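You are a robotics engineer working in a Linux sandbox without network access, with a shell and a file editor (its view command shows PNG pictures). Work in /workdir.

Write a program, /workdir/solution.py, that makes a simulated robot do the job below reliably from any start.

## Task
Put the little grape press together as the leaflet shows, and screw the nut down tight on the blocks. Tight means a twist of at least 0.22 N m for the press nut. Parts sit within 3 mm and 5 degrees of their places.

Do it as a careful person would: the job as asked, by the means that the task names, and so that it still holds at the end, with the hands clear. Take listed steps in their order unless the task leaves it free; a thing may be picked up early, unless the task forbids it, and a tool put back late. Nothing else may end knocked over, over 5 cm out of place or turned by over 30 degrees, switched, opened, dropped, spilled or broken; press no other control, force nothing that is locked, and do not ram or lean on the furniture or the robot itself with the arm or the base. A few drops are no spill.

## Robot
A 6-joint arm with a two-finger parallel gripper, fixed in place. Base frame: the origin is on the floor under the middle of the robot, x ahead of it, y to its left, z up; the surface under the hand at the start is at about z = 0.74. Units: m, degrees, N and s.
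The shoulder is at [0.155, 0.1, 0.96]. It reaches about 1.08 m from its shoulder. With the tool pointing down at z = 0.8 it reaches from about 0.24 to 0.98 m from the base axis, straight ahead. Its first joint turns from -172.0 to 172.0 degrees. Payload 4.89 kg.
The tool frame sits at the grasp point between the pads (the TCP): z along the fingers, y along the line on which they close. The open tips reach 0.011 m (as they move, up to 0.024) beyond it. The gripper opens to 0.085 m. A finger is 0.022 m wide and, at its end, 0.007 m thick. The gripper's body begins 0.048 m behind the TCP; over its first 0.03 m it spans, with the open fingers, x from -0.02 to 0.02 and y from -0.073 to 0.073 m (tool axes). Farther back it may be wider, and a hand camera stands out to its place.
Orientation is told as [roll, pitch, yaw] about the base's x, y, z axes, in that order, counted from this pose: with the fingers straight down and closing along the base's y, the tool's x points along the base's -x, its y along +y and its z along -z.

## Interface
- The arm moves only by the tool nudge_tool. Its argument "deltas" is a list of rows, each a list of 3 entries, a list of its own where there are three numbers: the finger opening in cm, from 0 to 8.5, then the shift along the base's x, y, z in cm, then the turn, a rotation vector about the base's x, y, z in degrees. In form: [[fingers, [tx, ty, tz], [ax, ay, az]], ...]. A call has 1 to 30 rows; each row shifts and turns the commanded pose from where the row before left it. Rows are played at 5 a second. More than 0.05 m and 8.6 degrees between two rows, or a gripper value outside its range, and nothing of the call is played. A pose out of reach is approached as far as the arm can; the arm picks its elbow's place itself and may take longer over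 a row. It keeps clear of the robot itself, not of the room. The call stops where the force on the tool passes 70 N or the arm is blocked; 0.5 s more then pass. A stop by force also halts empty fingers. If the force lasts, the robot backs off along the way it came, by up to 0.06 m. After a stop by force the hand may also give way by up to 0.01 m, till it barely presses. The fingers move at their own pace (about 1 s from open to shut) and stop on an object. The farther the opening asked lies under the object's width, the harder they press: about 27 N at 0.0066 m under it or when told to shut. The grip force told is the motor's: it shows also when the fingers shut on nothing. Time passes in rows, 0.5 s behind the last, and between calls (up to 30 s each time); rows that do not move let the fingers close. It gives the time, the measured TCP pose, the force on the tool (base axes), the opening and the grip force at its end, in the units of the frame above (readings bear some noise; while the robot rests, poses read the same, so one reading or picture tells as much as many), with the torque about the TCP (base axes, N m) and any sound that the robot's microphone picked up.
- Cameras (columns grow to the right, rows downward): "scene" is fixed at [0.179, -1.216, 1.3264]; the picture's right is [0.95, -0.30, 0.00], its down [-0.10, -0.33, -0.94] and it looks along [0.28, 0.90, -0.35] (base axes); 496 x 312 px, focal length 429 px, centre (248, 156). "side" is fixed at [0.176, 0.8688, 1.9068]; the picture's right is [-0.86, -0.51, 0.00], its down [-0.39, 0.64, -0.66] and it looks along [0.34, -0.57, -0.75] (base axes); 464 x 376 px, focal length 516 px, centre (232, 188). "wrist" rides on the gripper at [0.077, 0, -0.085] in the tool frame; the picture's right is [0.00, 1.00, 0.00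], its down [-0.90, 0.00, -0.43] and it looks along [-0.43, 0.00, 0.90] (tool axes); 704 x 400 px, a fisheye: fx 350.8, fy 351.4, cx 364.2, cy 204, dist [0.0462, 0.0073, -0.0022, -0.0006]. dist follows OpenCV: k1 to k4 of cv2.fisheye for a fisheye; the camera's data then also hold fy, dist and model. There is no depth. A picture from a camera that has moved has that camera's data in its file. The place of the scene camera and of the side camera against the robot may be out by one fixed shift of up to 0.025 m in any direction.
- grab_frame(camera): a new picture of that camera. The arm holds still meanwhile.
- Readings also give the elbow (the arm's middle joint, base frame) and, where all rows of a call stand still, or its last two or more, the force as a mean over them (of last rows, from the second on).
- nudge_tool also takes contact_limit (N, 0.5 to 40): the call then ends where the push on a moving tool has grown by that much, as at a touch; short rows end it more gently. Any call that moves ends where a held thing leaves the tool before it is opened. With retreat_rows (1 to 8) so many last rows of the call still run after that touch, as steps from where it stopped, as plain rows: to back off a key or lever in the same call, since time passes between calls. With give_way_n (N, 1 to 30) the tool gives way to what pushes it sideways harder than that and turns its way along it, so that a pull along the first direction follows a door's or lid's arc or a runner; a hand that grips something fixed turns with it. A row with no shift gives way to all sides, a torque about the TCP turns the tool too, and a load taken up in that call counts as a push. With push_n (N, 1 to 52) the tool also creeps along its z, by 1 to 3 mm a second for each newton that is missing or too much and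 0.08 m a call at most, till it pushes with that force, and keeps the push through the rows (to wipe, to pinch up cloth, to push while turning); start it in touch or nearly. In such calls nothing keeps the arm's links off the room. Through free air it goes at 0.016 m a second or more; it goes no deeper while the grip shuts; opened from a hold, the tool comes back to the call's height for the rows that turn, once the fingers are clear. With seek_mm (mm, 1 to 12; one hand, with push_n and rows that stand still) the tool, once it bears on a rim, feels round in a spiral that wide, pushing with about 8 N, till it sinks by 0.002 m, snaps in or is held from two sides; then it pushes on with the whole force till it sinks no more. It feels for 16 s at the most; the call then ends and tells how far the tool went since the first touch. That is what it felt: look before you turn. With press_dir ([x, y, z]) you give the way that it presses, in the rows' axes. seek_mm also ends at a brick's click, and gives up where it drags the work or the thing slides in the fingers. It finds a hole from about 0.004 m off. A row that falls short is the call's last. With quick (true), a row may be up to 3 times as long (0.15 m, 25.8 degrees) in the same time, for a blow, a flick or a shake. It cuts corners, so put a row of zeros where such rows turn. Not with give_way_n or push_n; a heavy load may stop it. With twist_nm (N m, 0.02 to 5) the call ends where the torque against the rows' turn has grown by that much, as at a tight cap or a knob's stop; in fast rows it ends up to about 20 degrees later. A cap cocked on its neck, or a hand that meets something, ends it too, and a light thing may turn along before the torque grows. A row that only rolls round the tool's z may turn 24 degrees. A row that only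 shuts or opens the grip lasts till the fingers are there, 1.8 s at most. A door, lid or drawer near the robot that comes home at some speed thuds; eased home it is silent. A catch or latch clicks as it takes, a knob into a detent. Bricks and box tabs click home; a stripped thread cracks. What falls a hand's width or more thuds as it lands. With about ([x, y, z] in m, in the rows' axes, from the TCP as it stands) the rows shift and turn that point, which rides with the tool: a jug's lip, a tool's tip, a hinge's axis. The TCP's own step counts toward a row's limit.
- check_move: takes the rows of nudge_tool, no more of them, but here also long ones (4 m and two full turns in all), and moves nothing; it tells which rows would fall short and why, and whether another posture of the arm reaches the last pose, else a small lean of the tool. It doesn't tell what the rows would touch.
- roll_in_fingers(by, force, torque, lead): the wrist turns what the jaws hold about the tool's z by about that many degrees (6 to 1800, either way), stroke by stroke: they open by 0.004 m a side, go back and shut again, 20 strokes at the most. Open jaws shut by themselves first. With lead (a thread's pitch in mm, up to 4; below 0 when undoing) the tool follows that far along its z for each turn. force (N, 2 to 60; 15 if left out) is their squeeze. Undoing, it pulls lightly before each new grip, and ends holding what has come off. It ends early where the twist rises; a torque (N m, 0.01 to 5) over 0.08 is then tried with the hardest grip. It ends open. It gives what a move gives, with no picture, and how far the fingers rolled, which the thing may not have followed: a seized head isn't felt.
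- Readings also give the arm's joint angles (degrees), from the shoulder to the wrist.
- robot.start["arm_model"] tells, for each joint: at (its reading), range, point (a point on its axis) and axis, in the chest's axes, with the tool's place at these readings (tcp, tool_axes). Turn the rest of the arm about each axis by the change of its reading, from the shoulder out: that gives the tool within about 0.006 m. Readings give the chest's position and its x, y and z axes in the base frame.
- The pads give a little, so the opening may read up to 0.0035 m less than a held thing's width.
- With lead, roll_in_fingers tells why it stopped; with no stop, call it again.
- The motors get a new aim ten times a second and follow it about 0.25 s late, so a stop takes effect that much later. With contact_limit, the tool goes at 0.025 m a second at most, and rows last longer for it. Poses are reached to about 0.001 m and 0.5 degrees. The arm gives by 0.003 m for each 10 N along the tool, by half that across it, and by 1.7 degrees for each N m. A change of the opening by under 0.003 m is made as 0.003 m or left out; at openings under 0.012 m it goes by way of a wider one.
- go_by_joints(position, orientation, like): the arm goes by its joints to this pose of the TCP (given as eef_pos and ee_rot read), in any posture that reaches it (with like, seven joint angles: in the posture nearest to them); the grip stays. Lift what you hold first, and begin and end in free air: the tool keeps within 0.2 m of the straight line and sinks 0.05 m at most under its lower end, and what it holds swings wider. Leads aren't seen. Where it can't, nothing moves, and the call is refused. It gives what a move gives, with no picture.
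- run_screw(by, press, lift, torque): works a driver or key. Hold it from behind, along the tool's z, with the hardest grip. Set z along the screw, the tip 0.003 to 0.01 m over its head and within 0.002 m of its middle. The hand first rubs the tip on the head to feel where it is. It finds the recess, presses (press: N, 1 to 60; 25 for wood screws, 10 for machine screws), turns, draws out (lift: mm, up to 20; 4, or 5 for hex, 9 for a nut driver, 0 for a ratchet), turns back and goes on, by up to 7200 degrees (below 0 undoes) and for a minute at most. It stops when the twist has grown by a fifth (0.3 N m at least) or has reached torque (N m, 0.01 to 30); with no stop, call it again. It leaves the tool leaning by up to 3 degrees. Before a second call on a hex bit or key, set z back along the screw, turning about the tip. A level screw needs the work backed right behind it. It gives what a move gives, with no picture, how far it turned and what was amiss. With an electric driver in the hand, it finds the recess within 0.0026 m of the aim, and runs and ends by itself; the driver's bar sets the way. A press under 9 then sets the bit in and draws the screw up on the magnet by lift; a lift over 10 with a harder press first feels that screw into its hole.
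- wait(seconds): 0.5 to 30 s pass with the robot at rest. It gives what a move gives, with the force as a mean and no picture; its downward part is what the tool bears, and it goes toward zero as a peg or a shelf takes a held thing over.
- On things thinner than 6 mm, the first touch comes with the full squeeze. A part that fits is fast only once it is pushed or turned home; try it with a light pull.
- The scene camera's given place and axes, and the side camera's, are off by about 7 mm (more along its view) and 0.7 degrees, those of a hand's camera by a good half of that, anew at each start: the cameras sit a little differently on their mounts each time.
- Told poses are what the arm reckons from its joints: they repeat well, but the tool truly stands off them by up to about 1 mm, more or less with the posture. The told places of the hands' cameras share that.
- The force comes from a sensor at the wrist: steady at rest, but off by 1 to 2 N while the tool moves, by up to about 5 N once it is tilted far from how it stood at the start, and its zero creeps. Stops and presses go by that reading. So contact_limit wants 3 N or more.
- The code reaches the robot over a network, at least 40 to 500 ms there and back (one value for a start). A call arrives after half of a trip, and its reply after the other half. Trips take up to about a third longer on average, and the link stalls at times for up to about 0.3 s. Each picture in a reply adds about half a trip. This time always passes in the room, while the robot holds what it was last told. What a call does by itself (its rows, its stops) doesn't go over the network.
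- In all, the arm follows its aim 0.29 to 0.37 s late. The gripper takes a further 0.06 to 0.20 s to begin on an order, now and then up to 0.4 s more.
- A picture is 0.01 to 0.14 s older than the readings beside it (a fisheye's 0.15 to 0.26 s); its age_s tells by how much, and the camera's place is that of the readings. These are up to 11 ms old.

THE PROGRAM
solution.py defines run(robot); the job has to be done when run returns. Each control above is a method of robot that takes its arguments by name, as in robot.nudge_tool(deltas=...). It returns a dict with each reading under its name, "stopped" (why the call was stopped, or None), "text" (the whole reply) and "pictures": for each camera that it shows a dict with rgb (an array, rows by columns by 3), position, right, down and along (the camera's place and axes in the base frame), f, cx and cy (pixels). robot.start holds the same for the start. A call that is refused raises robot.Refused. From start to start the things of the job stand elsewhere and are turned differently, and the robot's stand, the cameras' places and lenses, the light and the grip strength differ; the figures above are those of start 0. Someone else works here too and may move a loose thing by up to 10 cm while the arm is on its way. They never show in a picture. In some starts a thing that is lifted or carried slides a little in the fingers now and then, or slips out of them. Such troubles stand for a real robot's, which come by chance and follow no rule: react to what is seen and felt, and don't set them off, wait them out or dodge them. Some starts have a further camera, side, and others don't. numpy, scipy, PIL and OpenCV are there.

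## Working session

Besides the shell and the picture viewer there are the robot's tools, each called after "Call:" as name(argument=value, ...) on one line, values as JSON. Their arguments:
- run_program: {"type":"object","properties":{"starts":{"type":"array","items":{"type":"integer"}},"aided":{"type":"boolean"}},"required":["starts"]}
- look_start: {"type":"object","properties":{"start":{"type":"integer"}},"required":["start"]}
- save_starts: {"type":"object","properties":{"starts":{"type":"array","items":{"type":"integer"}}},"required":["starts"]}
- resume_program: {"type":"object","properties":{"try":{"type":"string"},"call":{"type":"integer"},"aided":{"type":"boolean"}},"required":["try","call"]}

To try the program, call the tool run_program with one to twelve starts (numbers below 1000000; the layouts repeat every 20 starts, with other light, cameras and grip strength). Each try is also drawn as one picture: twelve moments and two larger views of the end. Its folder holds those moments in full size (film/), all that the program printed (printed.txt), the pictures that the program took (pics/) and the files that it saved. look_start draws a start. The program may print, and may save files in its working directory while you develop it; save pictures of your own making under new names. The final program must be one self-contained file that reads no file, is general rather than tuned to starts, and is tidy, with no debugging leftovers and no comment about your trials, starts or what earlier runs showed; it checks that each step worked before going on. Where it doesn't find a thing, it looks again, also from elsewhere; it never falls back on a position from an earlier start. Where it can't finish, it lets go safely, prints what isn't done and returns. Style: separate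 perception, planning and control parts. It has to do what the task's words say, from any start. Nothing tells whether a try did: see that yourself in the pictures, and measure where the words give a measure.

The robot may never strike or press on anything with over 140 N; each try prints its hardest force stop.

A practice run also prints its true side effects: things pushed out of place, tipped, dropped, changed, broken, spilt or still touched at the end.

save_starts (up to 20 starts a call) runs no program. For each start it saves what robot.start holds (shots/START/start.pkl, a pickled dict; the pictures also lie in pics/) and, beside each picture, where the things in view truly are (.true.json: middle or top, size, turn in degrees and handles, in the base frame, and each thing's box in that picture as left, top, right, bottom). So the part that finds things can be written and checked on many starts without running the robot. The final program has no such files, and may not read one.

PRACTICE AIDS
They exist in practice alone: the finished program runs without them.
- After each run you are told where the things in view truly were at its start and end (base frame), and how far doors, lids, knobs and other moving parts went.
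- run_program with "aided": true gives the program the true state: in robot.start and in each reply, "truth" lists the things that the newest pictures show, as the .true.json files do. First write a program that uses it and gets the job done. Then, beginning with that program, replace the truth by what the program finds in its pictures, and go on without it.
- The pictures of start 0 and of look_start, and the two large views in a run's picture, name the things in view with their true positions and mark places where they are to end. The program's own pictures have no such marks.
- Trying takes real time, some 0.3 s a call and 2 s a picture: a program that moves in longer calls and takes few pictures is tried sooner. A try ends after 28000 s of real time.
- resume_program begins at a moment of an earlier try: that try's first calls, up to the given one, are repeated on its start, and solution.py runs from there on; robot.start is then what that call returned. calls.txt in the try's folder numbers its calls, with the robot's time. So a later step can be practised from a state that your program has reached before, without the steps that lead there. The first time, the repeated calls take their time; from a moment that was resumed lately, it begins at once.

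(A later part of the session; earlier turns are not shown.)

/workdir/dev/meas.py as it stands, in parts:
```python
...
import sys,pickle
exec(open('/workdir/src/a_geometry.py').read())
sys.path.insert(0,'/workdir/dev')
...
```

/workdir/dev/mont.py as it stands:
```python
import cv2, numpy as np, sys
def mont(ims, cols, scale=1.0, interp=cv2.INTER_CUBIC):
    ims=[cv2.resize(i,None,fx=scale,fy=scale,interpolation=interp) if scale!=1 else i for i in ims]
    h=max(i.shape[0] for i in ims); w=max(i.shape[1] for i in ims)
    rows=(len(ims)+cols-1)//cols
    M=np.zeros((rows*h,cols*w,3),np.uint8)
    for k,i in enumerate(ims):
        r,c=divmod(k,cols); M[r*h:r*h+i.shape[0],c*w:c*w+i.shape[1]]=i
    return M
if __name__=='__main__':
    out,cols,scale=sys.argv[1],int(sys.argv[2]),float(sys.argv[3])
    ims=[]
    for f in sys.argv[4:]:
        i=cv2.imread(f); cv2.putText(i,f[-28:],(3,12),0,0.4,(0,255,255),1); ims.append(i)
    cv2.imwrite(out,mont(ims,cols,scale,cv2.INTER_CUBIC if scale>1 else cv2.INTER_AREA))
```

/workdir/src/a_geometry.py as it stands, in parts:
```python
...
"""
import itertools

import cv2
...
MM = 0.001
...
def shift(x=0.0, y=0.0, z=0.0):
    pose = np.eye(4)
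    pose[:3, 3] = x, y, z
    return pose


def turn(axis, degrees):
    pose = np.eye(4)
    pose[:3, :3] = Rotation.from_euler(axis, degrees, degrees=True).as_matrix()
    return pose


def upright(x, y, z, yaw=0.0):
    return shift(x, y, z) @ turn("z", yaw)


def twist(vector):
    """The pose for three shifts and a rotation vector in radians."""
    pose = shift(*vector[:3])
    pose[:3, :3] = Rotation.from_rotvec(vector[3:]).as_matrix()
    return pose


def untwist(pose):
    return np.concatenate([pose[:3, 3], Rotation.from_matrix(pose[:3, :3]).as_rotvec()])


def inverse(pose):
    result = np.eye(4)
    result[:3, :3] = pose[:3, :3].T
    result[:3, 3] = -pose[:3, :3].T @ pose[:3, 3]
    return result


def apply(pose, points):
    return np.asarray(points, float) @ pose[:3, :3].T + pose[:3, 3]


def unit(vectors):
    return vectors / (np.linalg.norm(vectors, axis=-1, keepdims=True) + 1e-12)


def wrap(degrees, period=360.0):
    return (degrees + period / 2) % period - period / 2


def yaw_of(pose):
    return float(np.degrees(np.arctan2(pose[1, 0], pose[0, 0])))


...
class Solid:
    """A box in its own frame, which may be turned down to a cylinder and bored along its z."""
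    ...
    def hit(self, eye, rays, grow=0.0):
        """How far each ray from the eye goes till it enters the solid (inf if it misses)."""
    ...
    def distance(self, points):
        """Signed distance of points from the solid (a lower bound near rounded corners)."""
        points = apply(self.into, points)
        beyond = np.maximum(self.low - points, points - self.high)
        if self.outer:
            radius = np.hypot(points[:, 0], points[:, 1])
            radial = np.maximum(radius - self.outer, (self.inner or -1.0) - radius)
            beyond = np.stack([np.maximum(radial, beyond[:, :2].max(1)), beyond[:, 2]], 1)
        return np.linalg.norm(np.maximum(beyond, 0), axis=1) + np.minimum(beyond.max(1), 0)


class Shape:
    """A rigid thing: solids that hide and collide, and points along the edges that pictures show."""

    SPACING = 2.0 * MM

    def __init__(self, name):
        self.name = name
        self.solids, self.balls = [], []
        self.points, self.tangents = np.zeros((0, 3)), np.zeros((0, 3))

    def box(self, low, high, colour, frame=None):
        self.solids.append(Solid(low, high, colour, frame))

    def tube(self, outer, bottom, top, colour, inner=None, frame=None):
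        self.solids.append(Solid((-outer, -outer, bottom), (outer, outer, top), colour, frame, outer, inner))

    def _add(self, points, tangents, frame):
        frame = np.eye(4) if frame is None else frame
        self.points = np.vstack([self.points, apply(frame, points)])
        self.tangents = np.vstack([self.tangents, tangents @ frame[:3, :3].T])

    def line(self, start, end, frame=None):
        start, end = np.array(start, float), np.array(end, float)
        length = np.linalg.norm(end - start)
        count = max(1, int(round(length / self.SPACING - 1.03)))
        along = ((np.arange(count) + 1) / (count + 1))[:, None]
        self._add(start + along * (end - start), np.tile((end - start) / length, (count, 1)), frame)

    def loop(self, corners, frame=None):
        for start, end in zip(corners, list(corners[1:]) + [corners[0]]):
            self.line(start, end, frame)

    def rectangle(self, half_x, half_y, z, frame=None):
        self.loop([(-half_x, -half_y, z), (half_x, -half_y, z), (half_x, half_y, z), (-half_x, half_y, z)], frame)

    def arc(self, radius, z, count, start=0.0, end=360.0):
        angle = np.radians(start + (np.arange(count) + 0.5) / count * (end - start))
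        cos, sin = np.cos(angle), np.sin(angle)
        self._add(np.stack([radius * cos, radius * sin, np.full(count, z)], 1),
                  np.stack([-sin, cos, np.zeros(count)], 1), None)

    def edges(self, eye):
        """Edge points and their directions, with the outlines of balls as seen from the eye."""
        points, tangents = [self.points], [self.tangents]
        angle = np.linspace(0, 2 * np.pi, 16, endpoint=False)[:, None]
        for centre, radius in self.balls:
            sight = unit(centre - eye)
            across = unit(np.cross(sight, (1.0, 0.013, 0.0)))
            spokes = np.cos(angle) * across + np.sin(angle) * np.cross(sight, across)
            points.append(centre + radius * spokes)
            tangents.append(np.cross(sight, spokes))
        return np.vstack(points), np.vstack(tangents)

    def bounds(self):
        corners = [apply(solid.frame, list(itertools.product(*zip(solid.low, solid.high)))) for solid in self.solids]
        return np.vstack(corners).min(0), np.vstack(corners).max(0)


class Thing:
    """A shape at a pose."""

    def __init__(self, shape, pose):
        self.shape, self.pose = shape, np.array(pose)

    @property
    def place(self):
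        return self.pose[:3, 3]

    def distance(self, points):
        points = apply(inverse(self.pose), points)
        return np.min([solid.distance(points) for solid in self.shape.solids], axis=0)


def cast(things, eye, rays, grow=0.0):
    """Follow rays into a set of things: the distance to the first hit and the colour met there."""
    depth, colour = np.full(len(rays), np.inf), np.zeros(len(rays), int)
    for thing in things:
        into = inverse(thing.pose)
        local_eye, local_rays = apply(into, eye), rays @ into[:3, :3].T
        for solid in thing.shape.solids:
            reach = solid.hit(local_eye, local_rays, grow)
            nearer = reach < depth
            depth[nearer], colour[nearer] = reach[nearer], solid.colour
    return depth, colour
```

View /workdir/tmp/v.png

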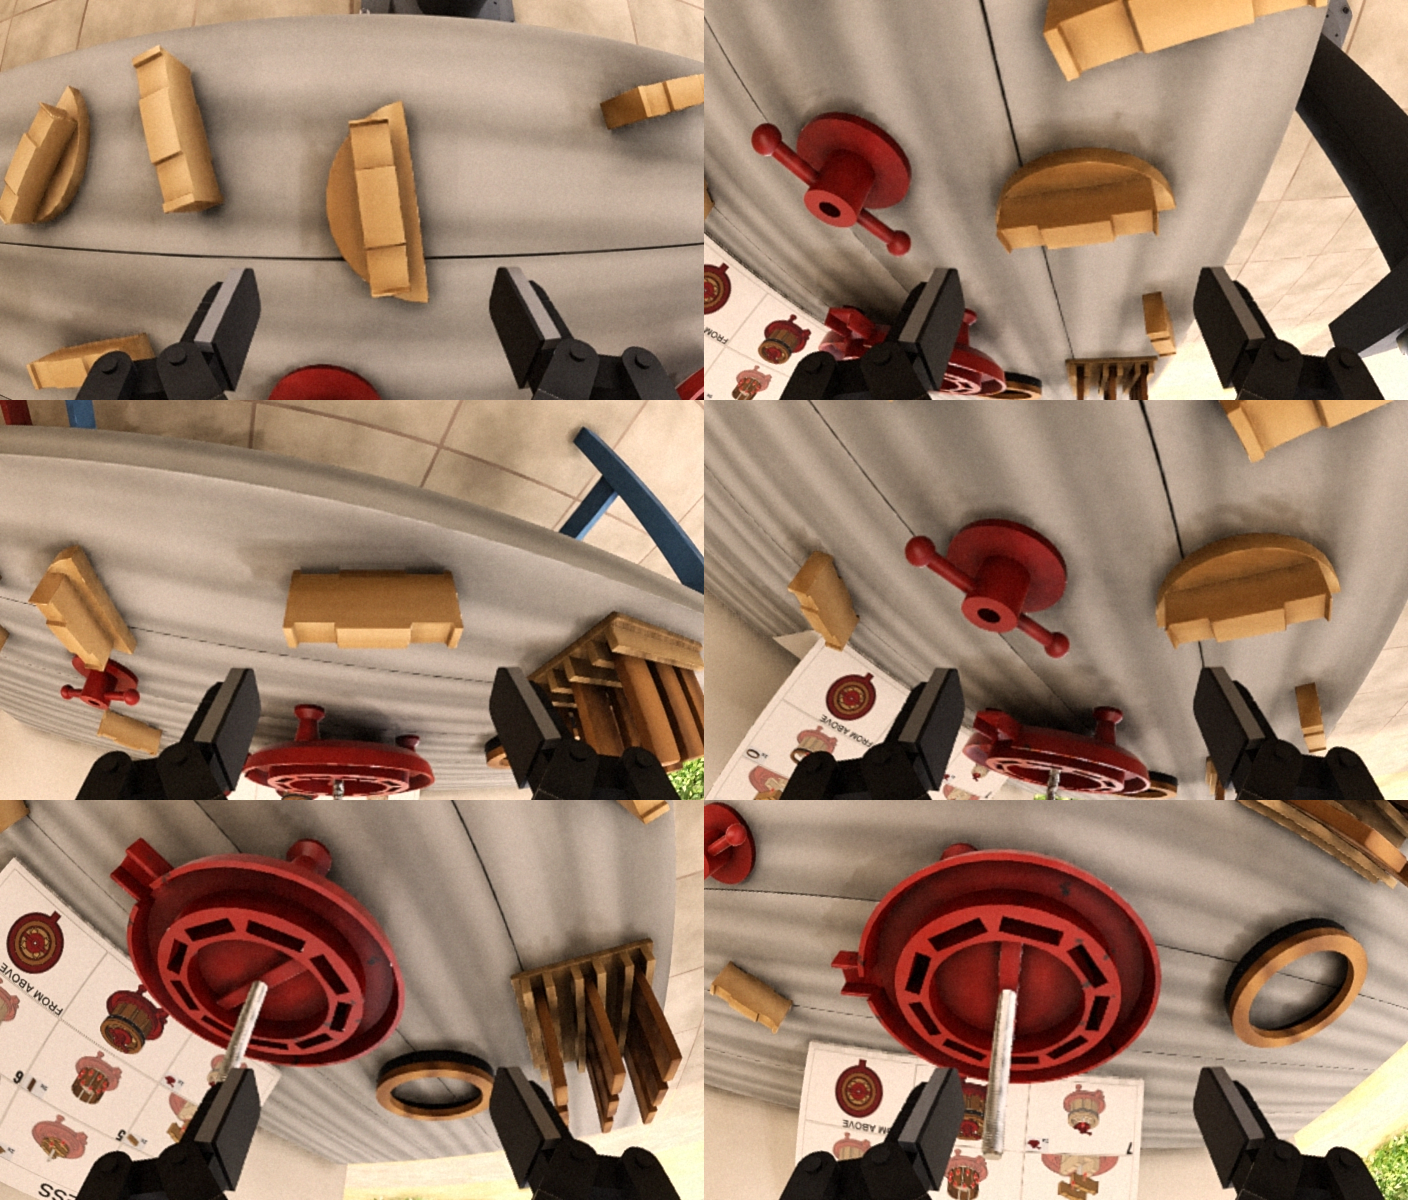

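```bash
cd /workdir; cat dev/lay.py; df -h /workdir | tail -1; cat runs/003_start3/calls.txt | head -12; ls runs/003_start3/pics | head -5; cat runs/003_start3/pics/$(ls runs/003_start3/pics | grep json | head -2 | tail -1); python3 - <<'E'
import pickle,sys,cv2,numpy as np
sys.path.insert(0,'dev')
from mont import mont
ims=[]
for i in range(20):
    st=pickle.load(open(f'shots/{i}/start.pkl','rb'))
    im=st['pictures']['scene']['rgb'][:,:,::-1].copy(); cv2.putText(im,str(i),(5,20),0,.7,(0,255,255),2); ims.append(im)
    print(i,st['eef_pos'],st['ee_rot'],st['chest position'],list(st['pictures']))
cv2.imwrite('tmp/v.png',mont(ims,4,0.9,cv2.INTER_AREA))
E
```

```text
import json,glob,pickle
for s in range(20):
    st=pickle.load(open(f'shots/{s}/start.pkl','rb'))
    seen={}
    for f in glob.glob(f'shots/{s}/pics/*.true.json'):
        for t in json.load(open(f))['things']:
            seen[(t['name'],tuple(t['centre']))]=t
    print('==',s,st['eef_pos'],st['ee_rot'],st['joint angles'],st['chest position'],st['arm_model']['point'][1],list(st['pictures']))
    stv=[t for k,t in seen.items() if k[0]=='oak stave']
    import numpy as np
    print('   staves',len(stv),np.mean([t['centre'] for t in stv],0).round(3),stv[0]['yaw'],stv[0]['size'],set(t['yaw'] for t in stv))
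    print('   ',' | '.join(f"{t['name']} {t['centre']} {t['yaw']} {t['size']}" for k,t in sorted(seen.items()) if k[0]=='grape press'))
    print('   ',' | '.join(f"{t['name'][:5]} {t['centre'][:2]} {t['yaw']}" for k,t in sorted(seen.items()) if k[0] not in('oak stave','grape press')), set(tuple(t['size']) for t in seen.values()))
/dev/vda        252G  1.6G   80G   2% /
1 1.0 s nudge_tool
2 1.9 s nudge_tool
3 3.3 s nudge_tool
4 4.8 s nudge_tool
5 5.8 s wait
6 5.8 s grab_frame
7 7.3 s nudge_tool
8 8.4 s wait
9 8.4 s grab_frame
10 11.3 s nudge_tool
11 12.3 s wait
12 12.4 s grab_frame
000_scene.json
000_scene.png
000_side.json
000_side.png
000_wrist.json
{"position": [0.0391, 0.9678, 2.2341], "right": [-0.8466, -0.5322, 0.0], "down": [-0.4166, 0.6627, -0.6223], "along": [0.3312, -0.5269, -0.7828], "f": 516.5, "cx": 232.0, "cy": 188.0, "age_s": 0.066}0 [0.4226, -0.16, 1.0595] [0.0, 0.0, 0.0] [0.0002, -0.0001, 0.9599] ['scene', 'wrist', 'side']
1 [0.5966, -0.0922, 1.0222] [0.0, 0.0, 0.0] [0.0001, -0.0001, 0.9599] ['scene', 'wrist', 'side']
2 [0.4945, -0.2234, 1.0473] [-0.1, 0.0, 0.1] [0.0001, -0.0001, 0.96] ['scene', 'wrist', 'side']
3 [0.4391, -0.2396, 1.0248] [0.0, -0.1, -0.1] [0.0001, -0.0001, 0.9601] ['scene', 'wrist', 'side']
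4 [0.6342, -0.0818, 1.0935] [0.0, -0.1, 0.0] [0.0002, 0.0, 0.9599] ['scene', 'wrist', 'side']
5 [0.2494, 0.3795, 1.0434] [0.1, -0.1, 0.0] [-0.0, -0.0, 0.9601] ['scene', 'wrist', 'side']
6 [0.3575, 0.276, 1.0373] [0.0, 0.1, 0.0] [0.0002, 0.0001, 0.96] ['scene', 'wrist', 'side']
7 [0.542, 0.1436, 1.0573] [0.2, 0.1, 0.0] [-0.0, -0.0, 0.96] ['scene', 'wrist', 'side']
8 [0.5843, 0.0988, 1.1181] [0.0, 0.0, 0.0] [-0.0, 0.0, 0.96] ['scene', 'wrist', 'side']
9 [0.178, 0.6094, 1.0407] [0.0, 0.0, -0.1] [-0.0001, -0.0001, 0.96] ['scene', 'wrist', 'side']
10 [0.5496, -0.2114, 1.0302] [-0.1, 0.0, 0.0] [0.0, -0.0001, 0.9601] ['scene', 'wrist', 'side']
11 [0.3947, 0.441, 1.0488] [0.0, -0.1, 0.0] [-0.0001, 0.0001, 0.9601] ['scene', 'wrist', 'side']
12 [0.2084, 0.3794, 1.1153] [0.0, 0.0, 0.0] [0.0002, 0.0, 0.9599] ['scene', 'wrist', 'side']
13 [0.5294, 0.3451, 1.0973] [0.0, -0.2, -0.1] [0.0, 0.0001, 0.9601] ['scene', 'wrist', 'side']
14 [0.4541, -0.2061, 1.0973] [-0.1, 0.0, 0.1] [-0.0001, -0.0, 0.9601] ['scene', 'wrist', 'side']
15 [0.4555, 0.3244, 1.0648] [0.0, 0.0, 0.0] [0.0, -0.0001, 0.96] ['scene', 'wrist', 'side']
16 [0.5587, -0.0498, 1.0565] [0.1, -0.2, -0.1] [-0.0001, 0.0, 0.9602] ['scene', 'wrist', 'side']
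17 [-0.0856, -0.7712, 1.0306] [0.0, 0.0, 0.1] [-0.0001, 0.0, 0.9601] ['scene', 'wrist', 'side']
18 [0.5157, -0.2576, 1.0295] [0.0, 0.0, 0.0] [0.0001, 0.0001, 0.9601] ['scene', 'wrist', 'side']
19 [0.5556, 0.2945, 1.0856] [0.0, -0.1, 0.1] [0.0001, 0.0001, 0.9599] ['scene', 'wrist', 'side']
```

View /workdir/tmp/v.png

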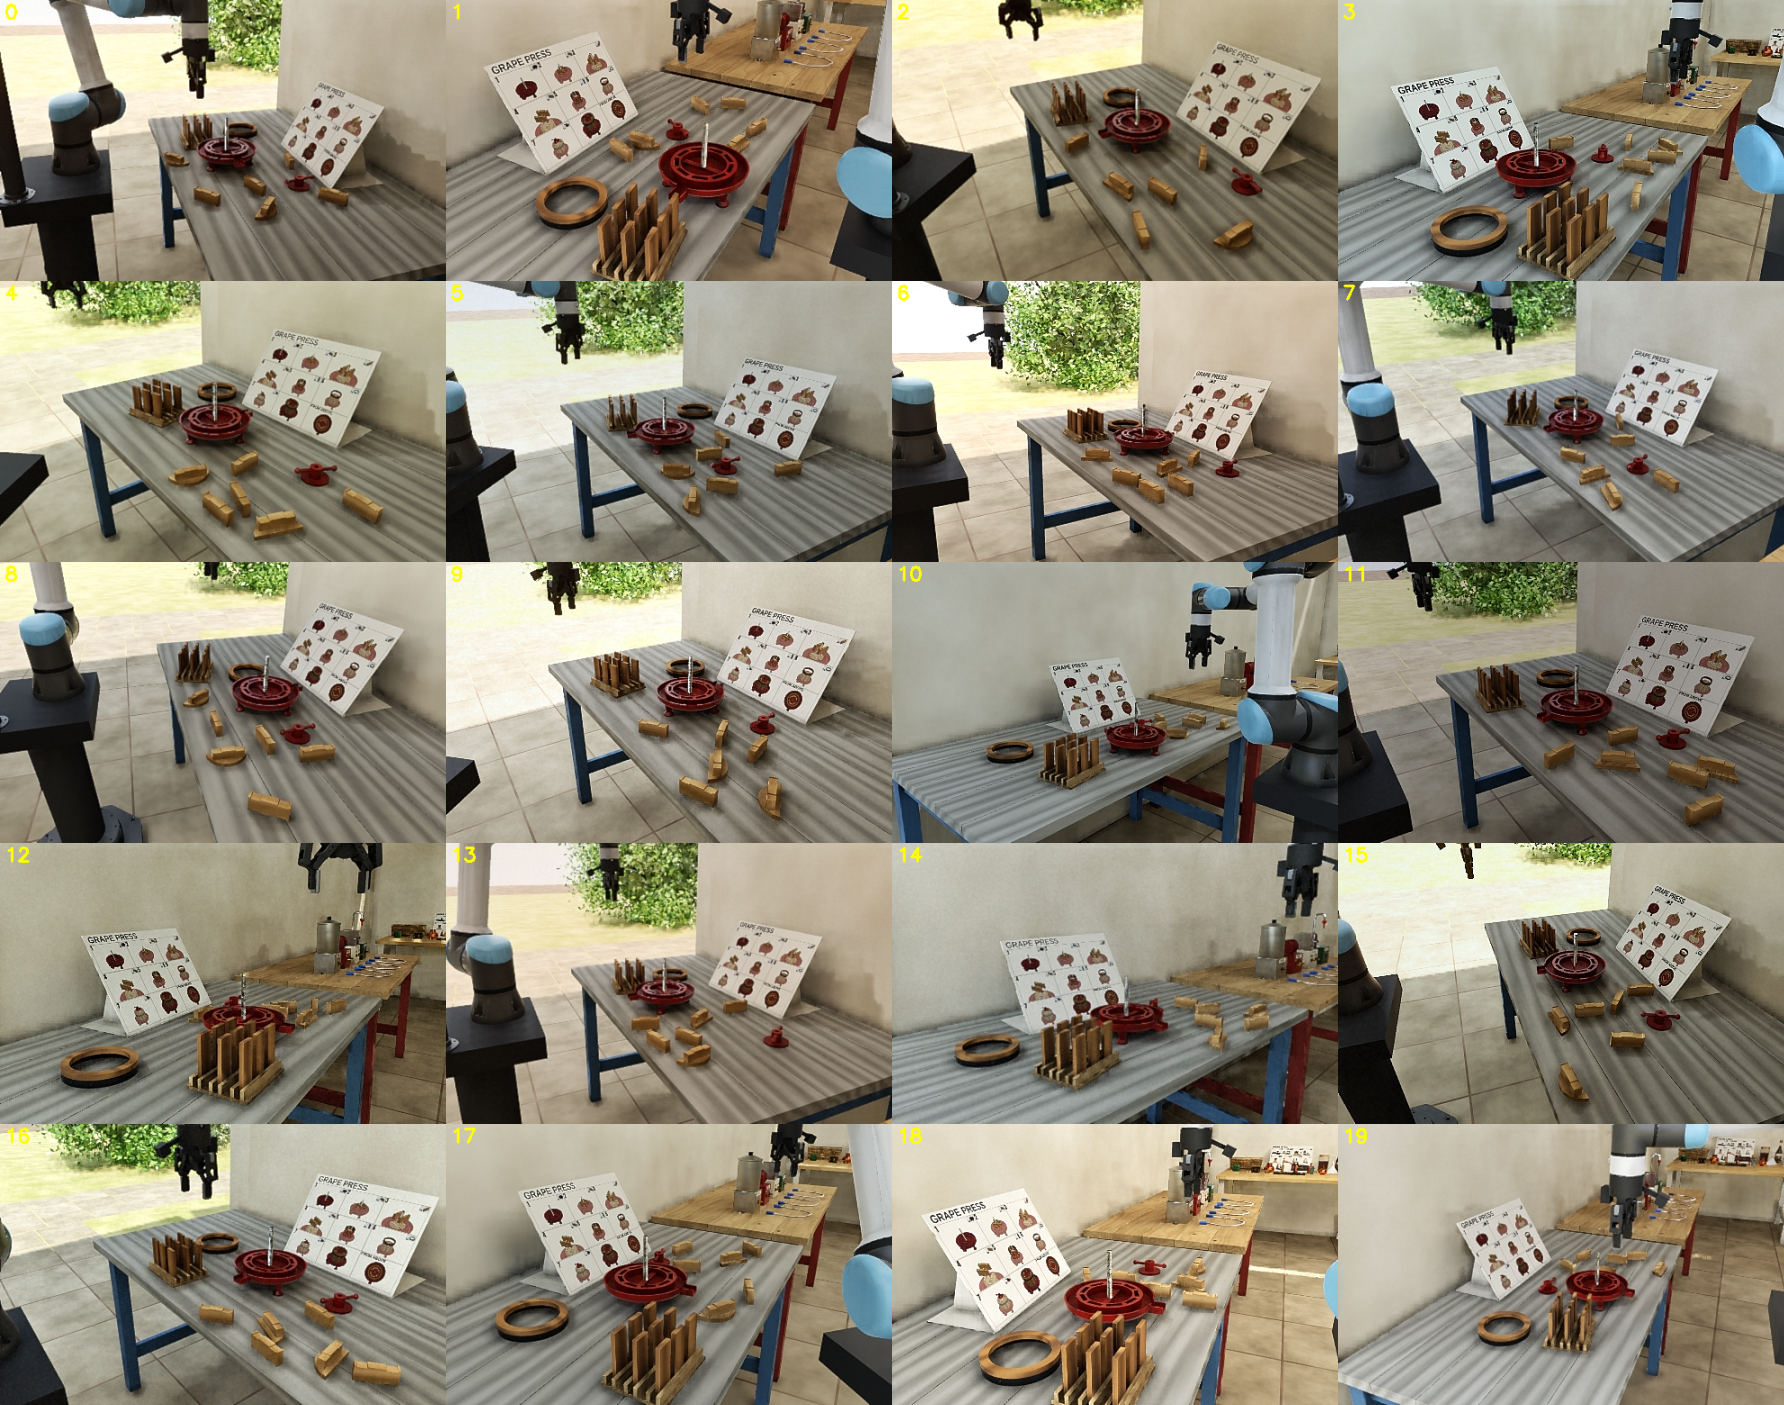

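```bash
cd /workdir; python3 - <<'E'
import json,glob,pickle,numpy as np
for s in range(20):
    seen={}
    for f in glob.glob(f'shots/{s}/pics/*.true.json'):
        for t in json.load(open(f))['things']: seen[(t['name'],tuple(t['centre']))]=t
    pol=lambda c:(round(np.degrees(np.arctan2(c[1],c[0]-.06))),round(np.hypot(c[0]-.06,c[1]),2))
    p=[t for t in seen.values() if t['name']=='grape press'][0]
    stv=[t for t in seen.values() if t['name']=='oak stave']
    w=[pol(t['centre']) for t in seen.values() if t['name'] in('half board','notched block')]
    print(s,'press',*pol(p['centre']),'rack',*pol(np.mean([t['centre'] for t in stv],0)),'wood az',min(a for a,r in w),max(a for a,r in w),'r',min(r for a,r in w),max(r for a,r in w),len(w))
E
```

```text
0 press 1 0.52 rack 30 0.53 wood az -34 12 r 0.33 0.81 6
1 press 7 0.43 rack 35 0.52 wood az -38 3 r 0.45 0.72 6
2 press -56 0.73 rack -32 0.62 wood az -91 -56 r 0.54 0.94 6
3 press 1 0.67 rack 28 0.5 wood az -44 -3 r 0.4 0.8 6
4 press -59 0.73 rack -39 0.63 wood az -92 -76 r 0.6 0.99 6
5 press 40 0.65 rack 64 0.65 wood az 4 34 r 0.64 0.98 6
6 press -6 0.74 rack 17 0.65 wood az -39 -9 r 0.54 0.84 6
7 press -3 0.67 rack 19 0.62 wood az -42 -5 r 0.59 0.87 6
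8 press -15 0.67 rack 17 0.49 wood az -51 -12 r 0.44 0.8 6
9 press 49 0.81 rack 72 0.75 wood az 15 43 r 0.61 0.82 6
10 press 5 0.59 rack 32 0.67 wood az -42 -16 r 0.56 0.77 6
11 press 1 0.62 rack 29 0.58 wood az -40 -14 r 0.49 0.84 6
12 press 46 0.63 rack 68 0.58 wood az 8 39 r 0.59 0.83 6
13 press 1 0.54 rack 27 0.56 wood az -42 -12 r 0.44 0.76 6
14 press -2 0.77 rack 18 0.73 wood az -39 -14 r 0.57 0.89 6
15 press 0 0.68 rack 24 0.69 wood az -42 -12 r 0.61 0.87 6
16 press -4 0.74 rack 17 0.59 wood az -39 -15 r 0.51 0.79 6
17 press -58 0.67 rack -32 0.51 wood az -95 -63 r 0.48 0.9 6
18 press -7 0.59 rack 19 0.53 wood az -46 -18 r 0.46 0.8 6
19 press -3 0.65 rack 19 0.69 wood az -37 -15 r 0.61 0.91 6
```

```bash
cd /workdir; cat > src/b_models.py <<'E'


# ======================================================================================
# Models of the parts and of the hand, each in a frame at the middle of its underside
# ======================================================================================

WOOD, RED, STEEL, BLACK, PAPER = 1, 2, 3, 4, 5


def mm(*values):
    return np.array(values) * MM if len(values) > 1 else values[0] * MM


NOTCH_INNER, NOTCH_OUTER, NOTCH_DEPTH = mm(17.5, 38.4, 3.0)
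BAR_HALF_WIDTH, BAR_OFFSET = mm(9.0, 28.0)
BLOCK_HALF_LENGTH, BLOCK_HEIGHT, BOARD_HEIGHT = mm(43.0, 38.0, 36.0)
STAVE_HALF_WIDTH, STAVE_HALF_THICKNESS, STAVE_HEIGHT = mm(18.0, 5.0, 100.0)
HOOP_INNER, HOOP_OUTER, HOOP_BAND, HOOP_HEIGHT = mm(61.7, 79.0, 15.5, 26.0)
NUT_HUB, NUT_HEIGHT = mm(15.5, 36.0)
PRESS_FLOOR, PRESS_RING, STACK_TOP, SPINDLE_TOP = mm(45.0, 65.0, 145.0, 173.0)
SLOTS = [turn("z", 40 * k) @ shift(0, mm(65)) for k in range(9)]
RACK_FLOOR = mm(8.0)
RACK_PLACES = [shift(mm(52) * i, mm(45) * j, RACK_FLOOR) for i in (-1, 0, 1) for j in (-1, 0, 1)]


def notched_top(half_length, height):
    """The outline of a bar's top with its two notches, from one end to the other."""
    low = height - NOTCH_DEPTH
    half = [(-half_length, height), (-NOTCH_OUTER, height), (-NOTCH_OUTER, low), (-NOTCH_INNER, low),
            (-NOTCH_INNER, height)]
    return half + [(-x, z) for x, z in half[::-1]]


def add_bar(shape, outline, y, half_length, height, underside):
    """Add a notched bar that lies along x."""
    near, far = y - BAR_HALF_WIDTH, y + BAR_HALF_WIDTH
    for side in (near, far):
        shape.loop([(x, side, z) for x, z in outline])
    for x, z in outline:
        shape.line((x, near, z), (x, far, z))
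    shape.box((-half_length, near, underside), (half_length, far, height - NOTCH_DEPTH), WOOD)
    for start, end in ((-half_length, -NOTCH_OUTER), (-NOTCH_INNER, NOTCH_INNER), (NOTCH_OUTER, half_length)):
        shape.box((start, near, 0), (end, far, height), WOOD)


def make_block():
    shape = Shape("block")
    top = notched_top(BLOCK_HALF_LENGTH, BLOCK_HEIGHT)
    outline = top + [(x, BLOCK_HEIGHT - z) for x, z in top[::-1]]
    add_bar(shape, outline, 0.0, BLOCK_HALF_LENGTH, BLOCK_HEIGHT, NOTCH_DEPTH)
    return shape


def make_board():
    shape = Shape("half board")
    radius, flat, plate, half_length = mm(54.4, 7.6, 11.4, 40.0)
    outline = [(-half_length, plate)] + notched_top(half_length, BOARD_HEIGHT) + [(half_length, plate)]
    add_bar(shape, outline, BAR_OFFSET, half_length, BOARD_HEIGHT, 0.0)
    shape.solids.append(Solid((-radius, flat, 0), (radius, radius, plate), WOOD, outer=radius))
    corner, angle = np.sqrt(radius ** 2 - flat ** 2), np.degrees(np.arcsin(flat / radius))
    for z in (0.0, plate):
        shape.arc(radius, z, 70, angle, 180 - angle)
        shape.line((-corner, flat, z), (corner, flat, z))
    for x in (-corner, corner):
        shape.line((x, flat, 0), (x, flat, plate))
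    return shape


def make_stave():
    """Its edges are rounded, so they show a little inside the box."""
    shape = Shape("stave")
    shape.box((-STAVE_HALF_WIDTH, -STAVE_HALF_THICKNESS, 0), (STAVE_HALF_WIDTH, STAVE_HALF_THICKNESS, STAVE_HEIGHT), WOOD)
    x, y, bottom, top = mm(17.6, 4.6, 0.5, 99.5)
    for z in (bottom, top):
        shape.rectangle(x, y, z)
    for corner in itertools.product((-x, x), (-y, y)):
        shape.line((*corner, bottom), (*corner, top))
    return shape


def make_rack():
    shape = Shape("rack")
    shape.box(mm(-88, -62, 0), mm(88, 62, 8), WOOD)
    for row, side in itertools.product((-45, 0, 45), (-10, 10)):
        shape.box(mm(-85, row + side - 4, 0), mm(85, row + side + 4, 26), WOOD)
        shape.rectangle(*mm(85, 4, 26), shift(0, mm(row + side)))
    return shape


def make_full_rack():
    shape = Shape("rack of staves")
    shape.include(RACK, np.eye(4))
    for place in RACK_PLACES:
        shape.include(STAVE, place)
    return shape


def make_hoop():
    shape = Shape("hoop")
    shape.tube(HOOP_OUTER, HOOP_BAND, HOOP_HEIGHT, WOOD, HOOP_INNER)
    shape.tube(HOOP_OUTER, 0.0, HOOP_BAND, BLACK, mm(75))
    for radius, z in itertools.product((HOOP_INNER, HOOP_OUTER), (HOOP_BAND, HOOP_HEIGHT)):
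        shape.arc(radius, z, 120)
    for radius in (mm(75), HOOP_OUTER):
        shape.arc(radius, 0.0, 120)
    return shape


def make_nut():
    shape = Shape("nut")
    flange, thickness, bore, reach, level, rod, ball = mm(36.0, 6.0, 6.2, 48.0, 27.0, 4.0, 7.5)
    shape.tube(flange, 0.0, thickness, RED)
    shape.tube(NUT_HUB, 0.0, NUT_HEIGHT, RED)
    shape.tube(rod, -reach, reach, RED, frame=shift(0, 0, level) @ turn("y", 90))
    for radius, z, count in ((flange, 0.0, 60), (flange, thickness, 60), (NUT_HUB, thickness, 30),
                             (NUT_HUB, NUT_HEIGHT, 40), (bore, NUT_HEIGHT, 20)):
        shape.arc(radius, z, count)
    for x in (-reach, reach):
        shape.balls.append((np.array([x, 0, level]), ball))
        shape.tube(0.75 * ball, level - 0.65 * ball, level + 0.65 * ball, RED, frame=shift(x))
    return shape


def make_press():
    shape = Shape("press")
    inner, outer, pan_inner, pan_outer, rim, base, rib, rib_top = mm(55.3, 80, 105, 109, 61, 30, 6.6, 53)
    shape.tube(pan_outer, base, PRESS_FLOOR, RED)
    shape.tube(pan_outer, base, rim, RED, pan_inner)
    shape.tube(outer, base, PRESS_RING, RED, inner)
    shape.box((-inner, -rib, base), (inner, rib, rib_top), RED)
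    shape.box(mm(-18, -135, 36), mm(18, -105, 58), RED)
    shape.tube(mm(6), PRESS_FLOOR, SPINDLE_TOP, STEEL)
    for slot in SLOTS:
        shape.rectangle(*mm(18.4, 5.35), PRESS_RING, slot)
    for radius, z, count in ((inner, PRESS_RING, 100), (outer, PRESS_RING, 100), (inner, PRESS_FLOOR, 40)):
        shape.arc(radius, z, count)
    for radius in (pan_inner, pan_outer):
        shape.arc(radius, rim, 120, -78, 258)
    for y in (-rib, rib):
        shape.line((mm(-53), y, rib_top), (mm(53), y, rib_top))
    return shape


def make_leaflet():
    """Its frame is at the middle of its lower edge, with y pointing to its back."""
    shape = Shape("leaflet")
    shape.box(mm(-225, 0, 0), mm(225, 3, 305), PAPER, turn("x", -27))
    return shape


BLOCK, BOARD, STAVE, RACK, HOOP = make_block(), make_board(), make_stave(), make_rack(), make_hoop()
FULL_RACK, NUT, PRESS, LEAFLET = make_full_rack(), make_nut(), make_press(), make_leaflet()

WIDEST = mm(85.0)
CAMERA_ON_TOOL = shift(0.077, 0, -0.0838) @ turn("y", -25.537) @ turn("z", 90)


def tip_reach(opening):
    """How far the finger tips stand out beyond the tool point; the fingers swing on links."""
    return mm(11 - 44) + np.sqrt(mm(57.5) ** 2 - (mm(37) - (WIDEST - min(opening, WIDEST)) / 2) ** 2)


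@functools.lru_cache(maxsize=None)
def make_hand(millimetres):
    """The gripper and its camera in the tool frame, at an opening."""
    shape, half, tip = Shape("hand"), millimetres / 2, tip_reach(mm(millimetres)) / MM
    for fingers_side in (np.eye(4), turn("z", 180)):
        shape.box(mm(-11, half, tip - 37.5), mm(11, half + 7.5, tip), BLACK, fingers_side)
        shape.box(mm(-9, half + 1, tip - 37.5), mm(9, half + 13, tip - 6), BLACK, fingers_side)
        shape.box(mm(-14, half + 1, tip - 55), mm(14, min(half + 33, 73), tip - 35), BLACK, fingers_side)
    shape.box(mm(-20, -half / 2 - 52, -78), mm(20, half / 2 + 52, -40), BLACK)
    shape.box(mm(-24, -45, -105), mm(24, 45, -78), BLACK)
    shape.tube(mm(40), mm(-190), mm(-100), BLACK)
    shape.tube(mm(60), mm(-300), mm(-170), BLACK)
    shape.box(mm(-57, -20, -132), mm(-25, 20, -86), BLACK)
    shape.box(mm(38, -16, -135), mm(100, 16, -86), BLACK)
    return shape


def hand_at(tool, opening):
    return Thing(make_hand(int(round(opening / MM))), tool)
E
python3 - <<'E'
import re
s=open('/workdir/src/a_geometry.py').read()
s=s.replace("import itertools\n","import functools\nimport itertools\n")
s=s.replace('''    def edges(self, eye):''','''    def include(self, other, frame):
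        for solid in other.solids:
            self.solids.append(Solid(solid.low, solid.high, solid.colour, frame @ solid.frame, solid.outer, solid.inner))
        self._add(other.points, other.tangents, frame)

    def edges(self, eye):''')
open('/workdir/src/a_geometry.py','w').write(s)
exec(s+open('/workdir/src/b_models.py').read())
print(CAMERA_ON_TOOL.round(4)); print([ (x.name,len(x.points)) for x in (BLOCK,BOARD,STAVE,RACK,HOOP,NUT,PRESS)], tip_reach(.085),tip_reach(.018))
import pickle
st=pickle.load(open('/workdir/shots/0/start.pkl','rb')); w=st['pictures']['wrist']; print({k:v for k,v in w.items() if k!='rgb'}); print(st['text'])
E
```

```text
[[ 0.     -0.9023 -0.4311  0.077 ]
 [ 1.      0.      0.      0.    ]
 [ 0.     -0.4311  0.9023 -0.0838]
 [ 0.      0.      0.      1.    ]]
[('block', 392), ('half board', 554), ('stave', 276), ('rack', 1044), ('hoop', 720), ('nut', 210), ('press', 962)] 0.01101420225336363 0.024393379409126975
{'position': array([ 0.3457, -0.1602,  1.1433]), 'right': array([-1.e-04,  1.e+00,  2.e-04]), 'down': array([ 9.024e-01, -1.000e-04,  4.311e-01]), 'along': array([ 4.311e-01,  3.000e-04, -9.024e-01]), 'f': 350.8, 'cx': 364.2, 'cy': 204.0, 'fy': 351.4, 'dist': array([ 0.0462,  0.0073, -0.0022, -0.0006]), 'model': 'fisheye', 'age_s': 0.224}
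time_s: 0.0
eef_pos: [0.4226, -0.16, 1.0595]
ee_rot: [0.0, 0.0, 0.0]
wrist_force: [0.0, 0.0, 0.0]
torque: [0.0, 0.0, 0.0]
gripper_width: 0.0853
grasp_force: 0.2
joint angles: [-43.6, -15.4, 0.0, 115.4, 100.0, 90.0, -43.6]
elbow: [-0.017, 0.0829, 1.37]
chest position: [0.0002, -0.0001, 0.9599]
chest axes: [[1.0, 0.0, 0.0], [0.0, 1.0, 0.0], [0.0, 0.0, 1.0]]
```

```bash
cd /workdir; python3 - <<'E'
s=open('/workdir/src/a_geometry.py').read()
s=s.replace('''        return np.linalg.norm(np.maximum(beyond, 0), axis=1) + np.minimum(beyond.max(1), 0)
''','''        return np.linalg.norm(np.maximum(beyond, 0), axis=1) + np.minimum(beyond.max(1), 0)

    def skin(self, spacing):
        """Points on and just under the surface, about that far apart."""
        axes = [np.linspace(low, high, int(np.ceil((high - low) / spacing)) + 1) for low, high in zip(self.low, self.high)]
        points = np.stack(np.meshgrid(*axes), -1).reshape(-1, 3)
        if self.outer:
            radius = np.hypot(points[:, 0], points[:, 1]) + 1e-9
            wanted = np.clip(radius, self.inner or 0.0, self.outer)
            points[:, :2] *= (wanted / radius)[:, None]
            points = points[np.abs(wanted - radius) < spacing]
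        points = apply(self.frame, points)
        return points[self.distance(points) > -0.5 * spacing]
''')
s=s[:s.index('    def bounds(self):')]+'''    @functools.lru_cache(maxsize=None)
    def skin(self, spacing, colour=None):
        return np.vstack([solid.skin(spacing) for solid in self.solids if colour in (None, solid.colour)])

    @functools.cached_property
    def ball(self):
        """The middle and the radius of a ball round the whole shape."""
        corners = np.vstack([apply(solid.frame, list(itertools.product(*zip(solid.low, solid.high))))
                             for solid in self.solids])
        middle = (corners.min(0) + corners.max(0)) / 2
        return middle, float(np.linalg.norm(corners - middle, axis=1).max())

    @property
    def colour(self):
        return self.solids[0].colour


'''+s[s.index('class Thing:'):]
s=s.replace('''    @property
    def place(self):
        return self.pose[:3, 3]
''','''    @property
    def middle(self):
        return apply(self.pose, self.shape.ball[0])
''')
s=s.replace('''        into = inverse(thing.pose)
        local_eye, local_rays = apply(into, eye), rays @ into[:3, :3].T
        for solid in thing.shape.solids:
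            reach = solid.hit(local_eye, local_rays, grow)
            nearer = reach < depth
            depth[nearer], colour[nearer] = reach[nearer], solid.colour
''','''        aside = np.linalg.norm(np.cross(rays, thing.middle - eye), axis=1)
        near = np.flatnonzero(aside < thing.shape.ball[1] + 2 * abs(grow))
        into = inverse(thing.pose)
        local_eye, local_rays = apply(into, eye), rays[near] @ into[:3, :3].T
        for solid in thing.shape.solids if len(near) else ():
            reach = solid.hit(local_eye, local_rays, grow)
            nearer = reach < depth[near]
            depth[near[nearer]], colour[near[nearer]] = reach[nearer], solid.colour
''')
open('/workdir/src/a_geometry.py','w').write(s)
E
cat > src/d_kinematics.py <<'E'


# ======================================================================================
# Planning
# ======================================================================================

DOWN = np.diag([-1.0, 1.0, -1.0, 1.0])


def tool_pose(reading):
    pose = shift(*reading["eef_pos"])
    pose[:3, :3] = Rotation.from_euler("xyz", reading["ee_rot"], degrees=True).as_matrix()
    return pose @ DOWN


def lean_and_heading(tool):
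    """A tool's orientation as a turn about the vertical followed by a lean (a rotation vector)."""
    axis = np.cross((0, 0, -1.0), tool[:3, 2])
    lean = unit(axis) * np.arctan2(np.linalg.norm(axis), -tool[2, 2])
    return lean, yaw_of(twist([0, 0, 0, *-lean]) @ tool @ DOWN)


class Kinematics:
    """The arm's joints, in the elbow-up posture that it starts in."""

    ELBOW, WRIST_PITCH, WRIST_ROLL = (14.0, 152.0), (-40.0, 160.0), 170.0

    def __init__(self, start):
        model = start["arm_model"]
        self.used = [k for k, axis in enumerate(model["axis"]) if np.any(axis)]
        chest = shift(*start["chest position"])
        chest[:3, :3] = np.array(start["chest axes"]).T
        self.start = np.array(model["at"])[self.used]
        self.points = apply(chest, np.array(model["point"])[self.used])
        self.axes = unit(np.array(model["axis"])[self.used] @ chest[:3, :3].T)
        self.cross = np.array([np.cross(np.eye(3), axis) for axis in self.axes])
        self.home = tool_pose(start)
        self.base = self.points[0, :2]
        self.limits = np.array(model["range"])[self.used] + (4.0, -4.0)
        self.limits[2], self.limits[3] = self.ELBOW, self.WRIST_PITCH
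        self.limits[5] = -self.WRIST_ROLL, self.WRIST_ROLL

    def polar(self, point):
        x, y = point[:2] - self.base
        return float(np.hypot(x, y)), float(np.degrees(np.arctan2(y, x)))

    def around(self, radius, azimuth, z):
        return apply(upright(*self.base, z, azimuth), (radius, 0, 0))

    def forward(self, angles):
        """The tool pose at these angles, and how it changes with each of them."""
        change = np.radians(angles - self.start)[:, None, None]
        turns = np.eye(3) + np.sin(change) * self.cross + (1 - np.cos(change)) * self.cross @ self.cross
        links = np.tile(np.eye(4), (6, 1, 1))
        links[:, :3, :3], links[:, :3, 3] = turns, self.points - np.einsum("kij,kj->ki", turns, self.points)
        chain = np.array(list(itertools.accumulate(links, np.matmul)))
        tool = chain[-1] @ self.home
        axes = np.einsum("kij,kj->ki", chain[:, :3, :3], self.axes)
        points = np.einsum("kij,kj->ki", chain[:, :3, :3], self.points) + chain[:, :3, 3]
        return tool, np.hstack([np.cross(axes, tool[:3, 3] - points), axes]).T

    def solve(self, goal):
        """The joint angles for a tool pose, or None where it is not well within reach."""
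        swing = wrap(self.polar(goal[:3, 3])[1] - self.polar(self.home[:3, 3])[1])
        roll = swing - lean_and_heading(goal)[1] + lean_and_heading(self.home)[1]
        angles = self.start + (swing, 0, 0, 0, 0, roll)
        for _ in range(25):
            tool, jacobian = self.forward(angles)
            error = np.concatenate([goal[:3, 3] - tool[:3, 3], untwist(goal @ inverse(tool))[3:]])
            if np.abs(error).max() < 1e-3:
                angles[[0, 5]] = wrap(angles[[0, 5]])
                within = (self.limits[:, 0] <= angles) & (angles <= self.limits[:, 1])
                return angles if within.all() else None
            step = np.degrees(np.linalg.solve(jacobian.T @ jacobian + 1e-5 * np.eye(6), jacobian.T @ error))
            angles = angles + step / max(1.0, np.abs(step).max() / 25.0)
            angles[2] = max(angles[2], 4.0)
        return None

    def between(self, start, goal, fractions):
        """Tool poses on the straight way between two, rolling the way that the wrist can."""
        (lean, heading), (goal_lean, goal_heading) = lean_and_heading(start), lean_and_heading(goal)
        ends = [self.polar(pose[:3, 3])[1] + self.start[0] - self.polar(self.home[:3, 3])[1] for pose in (start, goal)]
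        expected = ends[1] - ends[0] - wrap(ends[1] - goal_heading) + wrap(ends[0] - heading)
        swing = expected + wrap(goal_heading - heading - expected)
        return [shift(*(start[:3, 3] + t * (goal[:3, 3] - start[:3, 3])))
                @ twist([0, 0, 0, *(lean + t * (goal_lean - lean))]) @ turn("z", heading + t * swing) @ DOWN
                for t in fractions]
E
cat > dev/load.py <<'E'
import glob,sys,pickle,json,time
sys.path.insert(0,'/workdir/dev')
from mont import mont
for _f in sorted(glob.glob('/workdir/src/[a-y]_*.py')): exec(compile(open(_f).read(),_f,'exec'))
E
python3 - <<'E'
exec(open('/workdir/dev/load.py').read())
st=pickle.load(open('/workdir/shots/0/start.pkl','rb'))
K=Kinematics(st)
for i in range(20):
    s=pickle.load(open(f'/workdir/shots/{i}/start.pkl','rb'))
    t=time.time(); a=K.solve(tool_pose(s)); print(a.round(1),s['joint angles'],round(time.time()-t,4))
for r in np.arange(.85,1.08,.02):
    t=time.time();print(round(r,2),[ (None if (a:=K.solve(shift(.06+r,0,.78)@turn('y',-l)@DOWN)) is None else round(a[2])) for l in (0,10,20,30,40)],round(time.time()-t,3))
print([len(make_hand(20).skin(s)) for s in(.004,.008)],len(BLOCK.skin(.002)),len(PRESS.skin(.004)),len(FULL_RACK.skin(.004)))
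E
```

```text
[-43.6 -15.4 115.4 100.   90.  -43.6] [-43.6, -15.4, 0.0, 115.4, 100.0, 90.0, -43.6] 0.0006
[-24.    7.3 100.2 107.4  90.  -24. ] [-24.0, 7.3, 0.0, 100.2, 107.4, 90.0, -24.0] 0.0014
[-43.1  -1.5 105.6 104.2  90.1 -43.2] [-43.1, -1.4, 0.0, 105.5, 104.1, 90.1, -43.2] 0.0008
[-49.7  -6.3 113.5 107.2  89.9 -49.6] [-49.7, -6.3, 0.0, 113.5, 107.2, 90.0, -49.6] 0.0007
[-21.5  10.1  86.3  96.4  90.  -21.5] [-21.5, 10.1, 0.0, 86.2, 96.3, 89.9, -21.5] 0.0007
[ 45.1 -10.7 114.4 103.8  90.   45. ] [45.0, -10.7, 0.0, 114.3, 103.7, 90.0, 45.0] 0.0006
[ 23.6 -13.3 117.2 103.8  90.   23.5] [23.5, -13.2, 0.0, 117.2, 103.9, 89.9, 23.5] 0.0005
[  1.    0.3 102.3 102.5  89.8   1. ] [1.0, 0.3, 0.0, 102.3, 102.5, 89.8, 1.0] 0.0008
[-3.9  3.4 90.1 93.5 90.  -3.9] [-3.9, 3.4, 0.0, 90.2, 93.6, 90.0, -3.9] 0.0007
[ 66.6  16.9  85.5 102.4  90.   66.7] [66.6, 16.8, 0.0, 85.5, 102.4, 90.0, 66.7] 0.0007
[-37.9   5.4 101.  106.5  90.1 -37.9] [-37.9, 5.4, 0.0, 101.0, 106.5, 90.1, -37.8] 0.0007
[ 38.8   7.5  95.9 103.4  90.1  38.8] [38.8, 7.5, 0.0, 95.9, 103.4, 90.0, 38.8] 0.0007
[ 49.4 -14.6 106.6  92.   90.   49.4] [49.4, -14.6, 0.0, 106.6, 92.1, 90.0, 49.4] 0.0006
[23.1 10.3 85.4 95.9 90.1 23.1] [23.0, 10.3, 0.0, 85.4, 95.9, 90.1, 23.1] 0.0007
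[-45.1  -8.9 104.9  96.   90.1 -45.2] [-45.1, -8.9, 0.0, 104.9, 96.0, 90.1, -45.2] 0.0006
[ 24.2   1.2 100.3 101.5  90.   24.2] [24.1, 1.3, 0.0, 100.2, 101.5, 90.0, 24.1] 0.0005
[-2.130e+01 -1.000e-01  1.029e+02  1.029e+02  8.980e+01 -2.120e+01] [-21.3, 0.0, 0.0, 102.8, 102.9, 89.9, -21.2] 0.0006
[-110.5   41.4   49.6   90.9   90.  -110.6] [-110.5, 41.5, 0.0, 49.4, 90.8, 90.0, -110.6] 0.0008
[-44.3   4.  102.7 106.6  90.  -44.3] [-44.3, 4.1, 0.0, 102.5, 106.6, 90.0, -44.3] 0.0006
[17.3  9.7 87.8 97.6 90.  17.2] [17.3, 9.7, 0.0, 87.8, 97.6, 90.0, 17.2] 0.0007
0.85 [50, 62, 72, None, None] 0.004
0.87 [42, 57, 67, None, None] 0.004
0.89 [34, 50, 62, 70, None] 0.004
0.91 [22, 43, 56, 65, None] 0.004
0.93 [None, 34, 49, 59, None] 0.006
0.95 [None, 23, 42, 53, None] 0.006
0.97 [None, None, 33, 46, None] 0.008
0.99 [None, None, 22, 38, 47] 0.008
1.01 [None, None, None, 29, 40] 0.01
1.03 [None, None, None, None, 30] 0.011
1.05 [None, None, None, None, 16] 0.015
1.07 [None, None, None, None, None] 0.014
[13290, 3444] 4816 16208 13758
```

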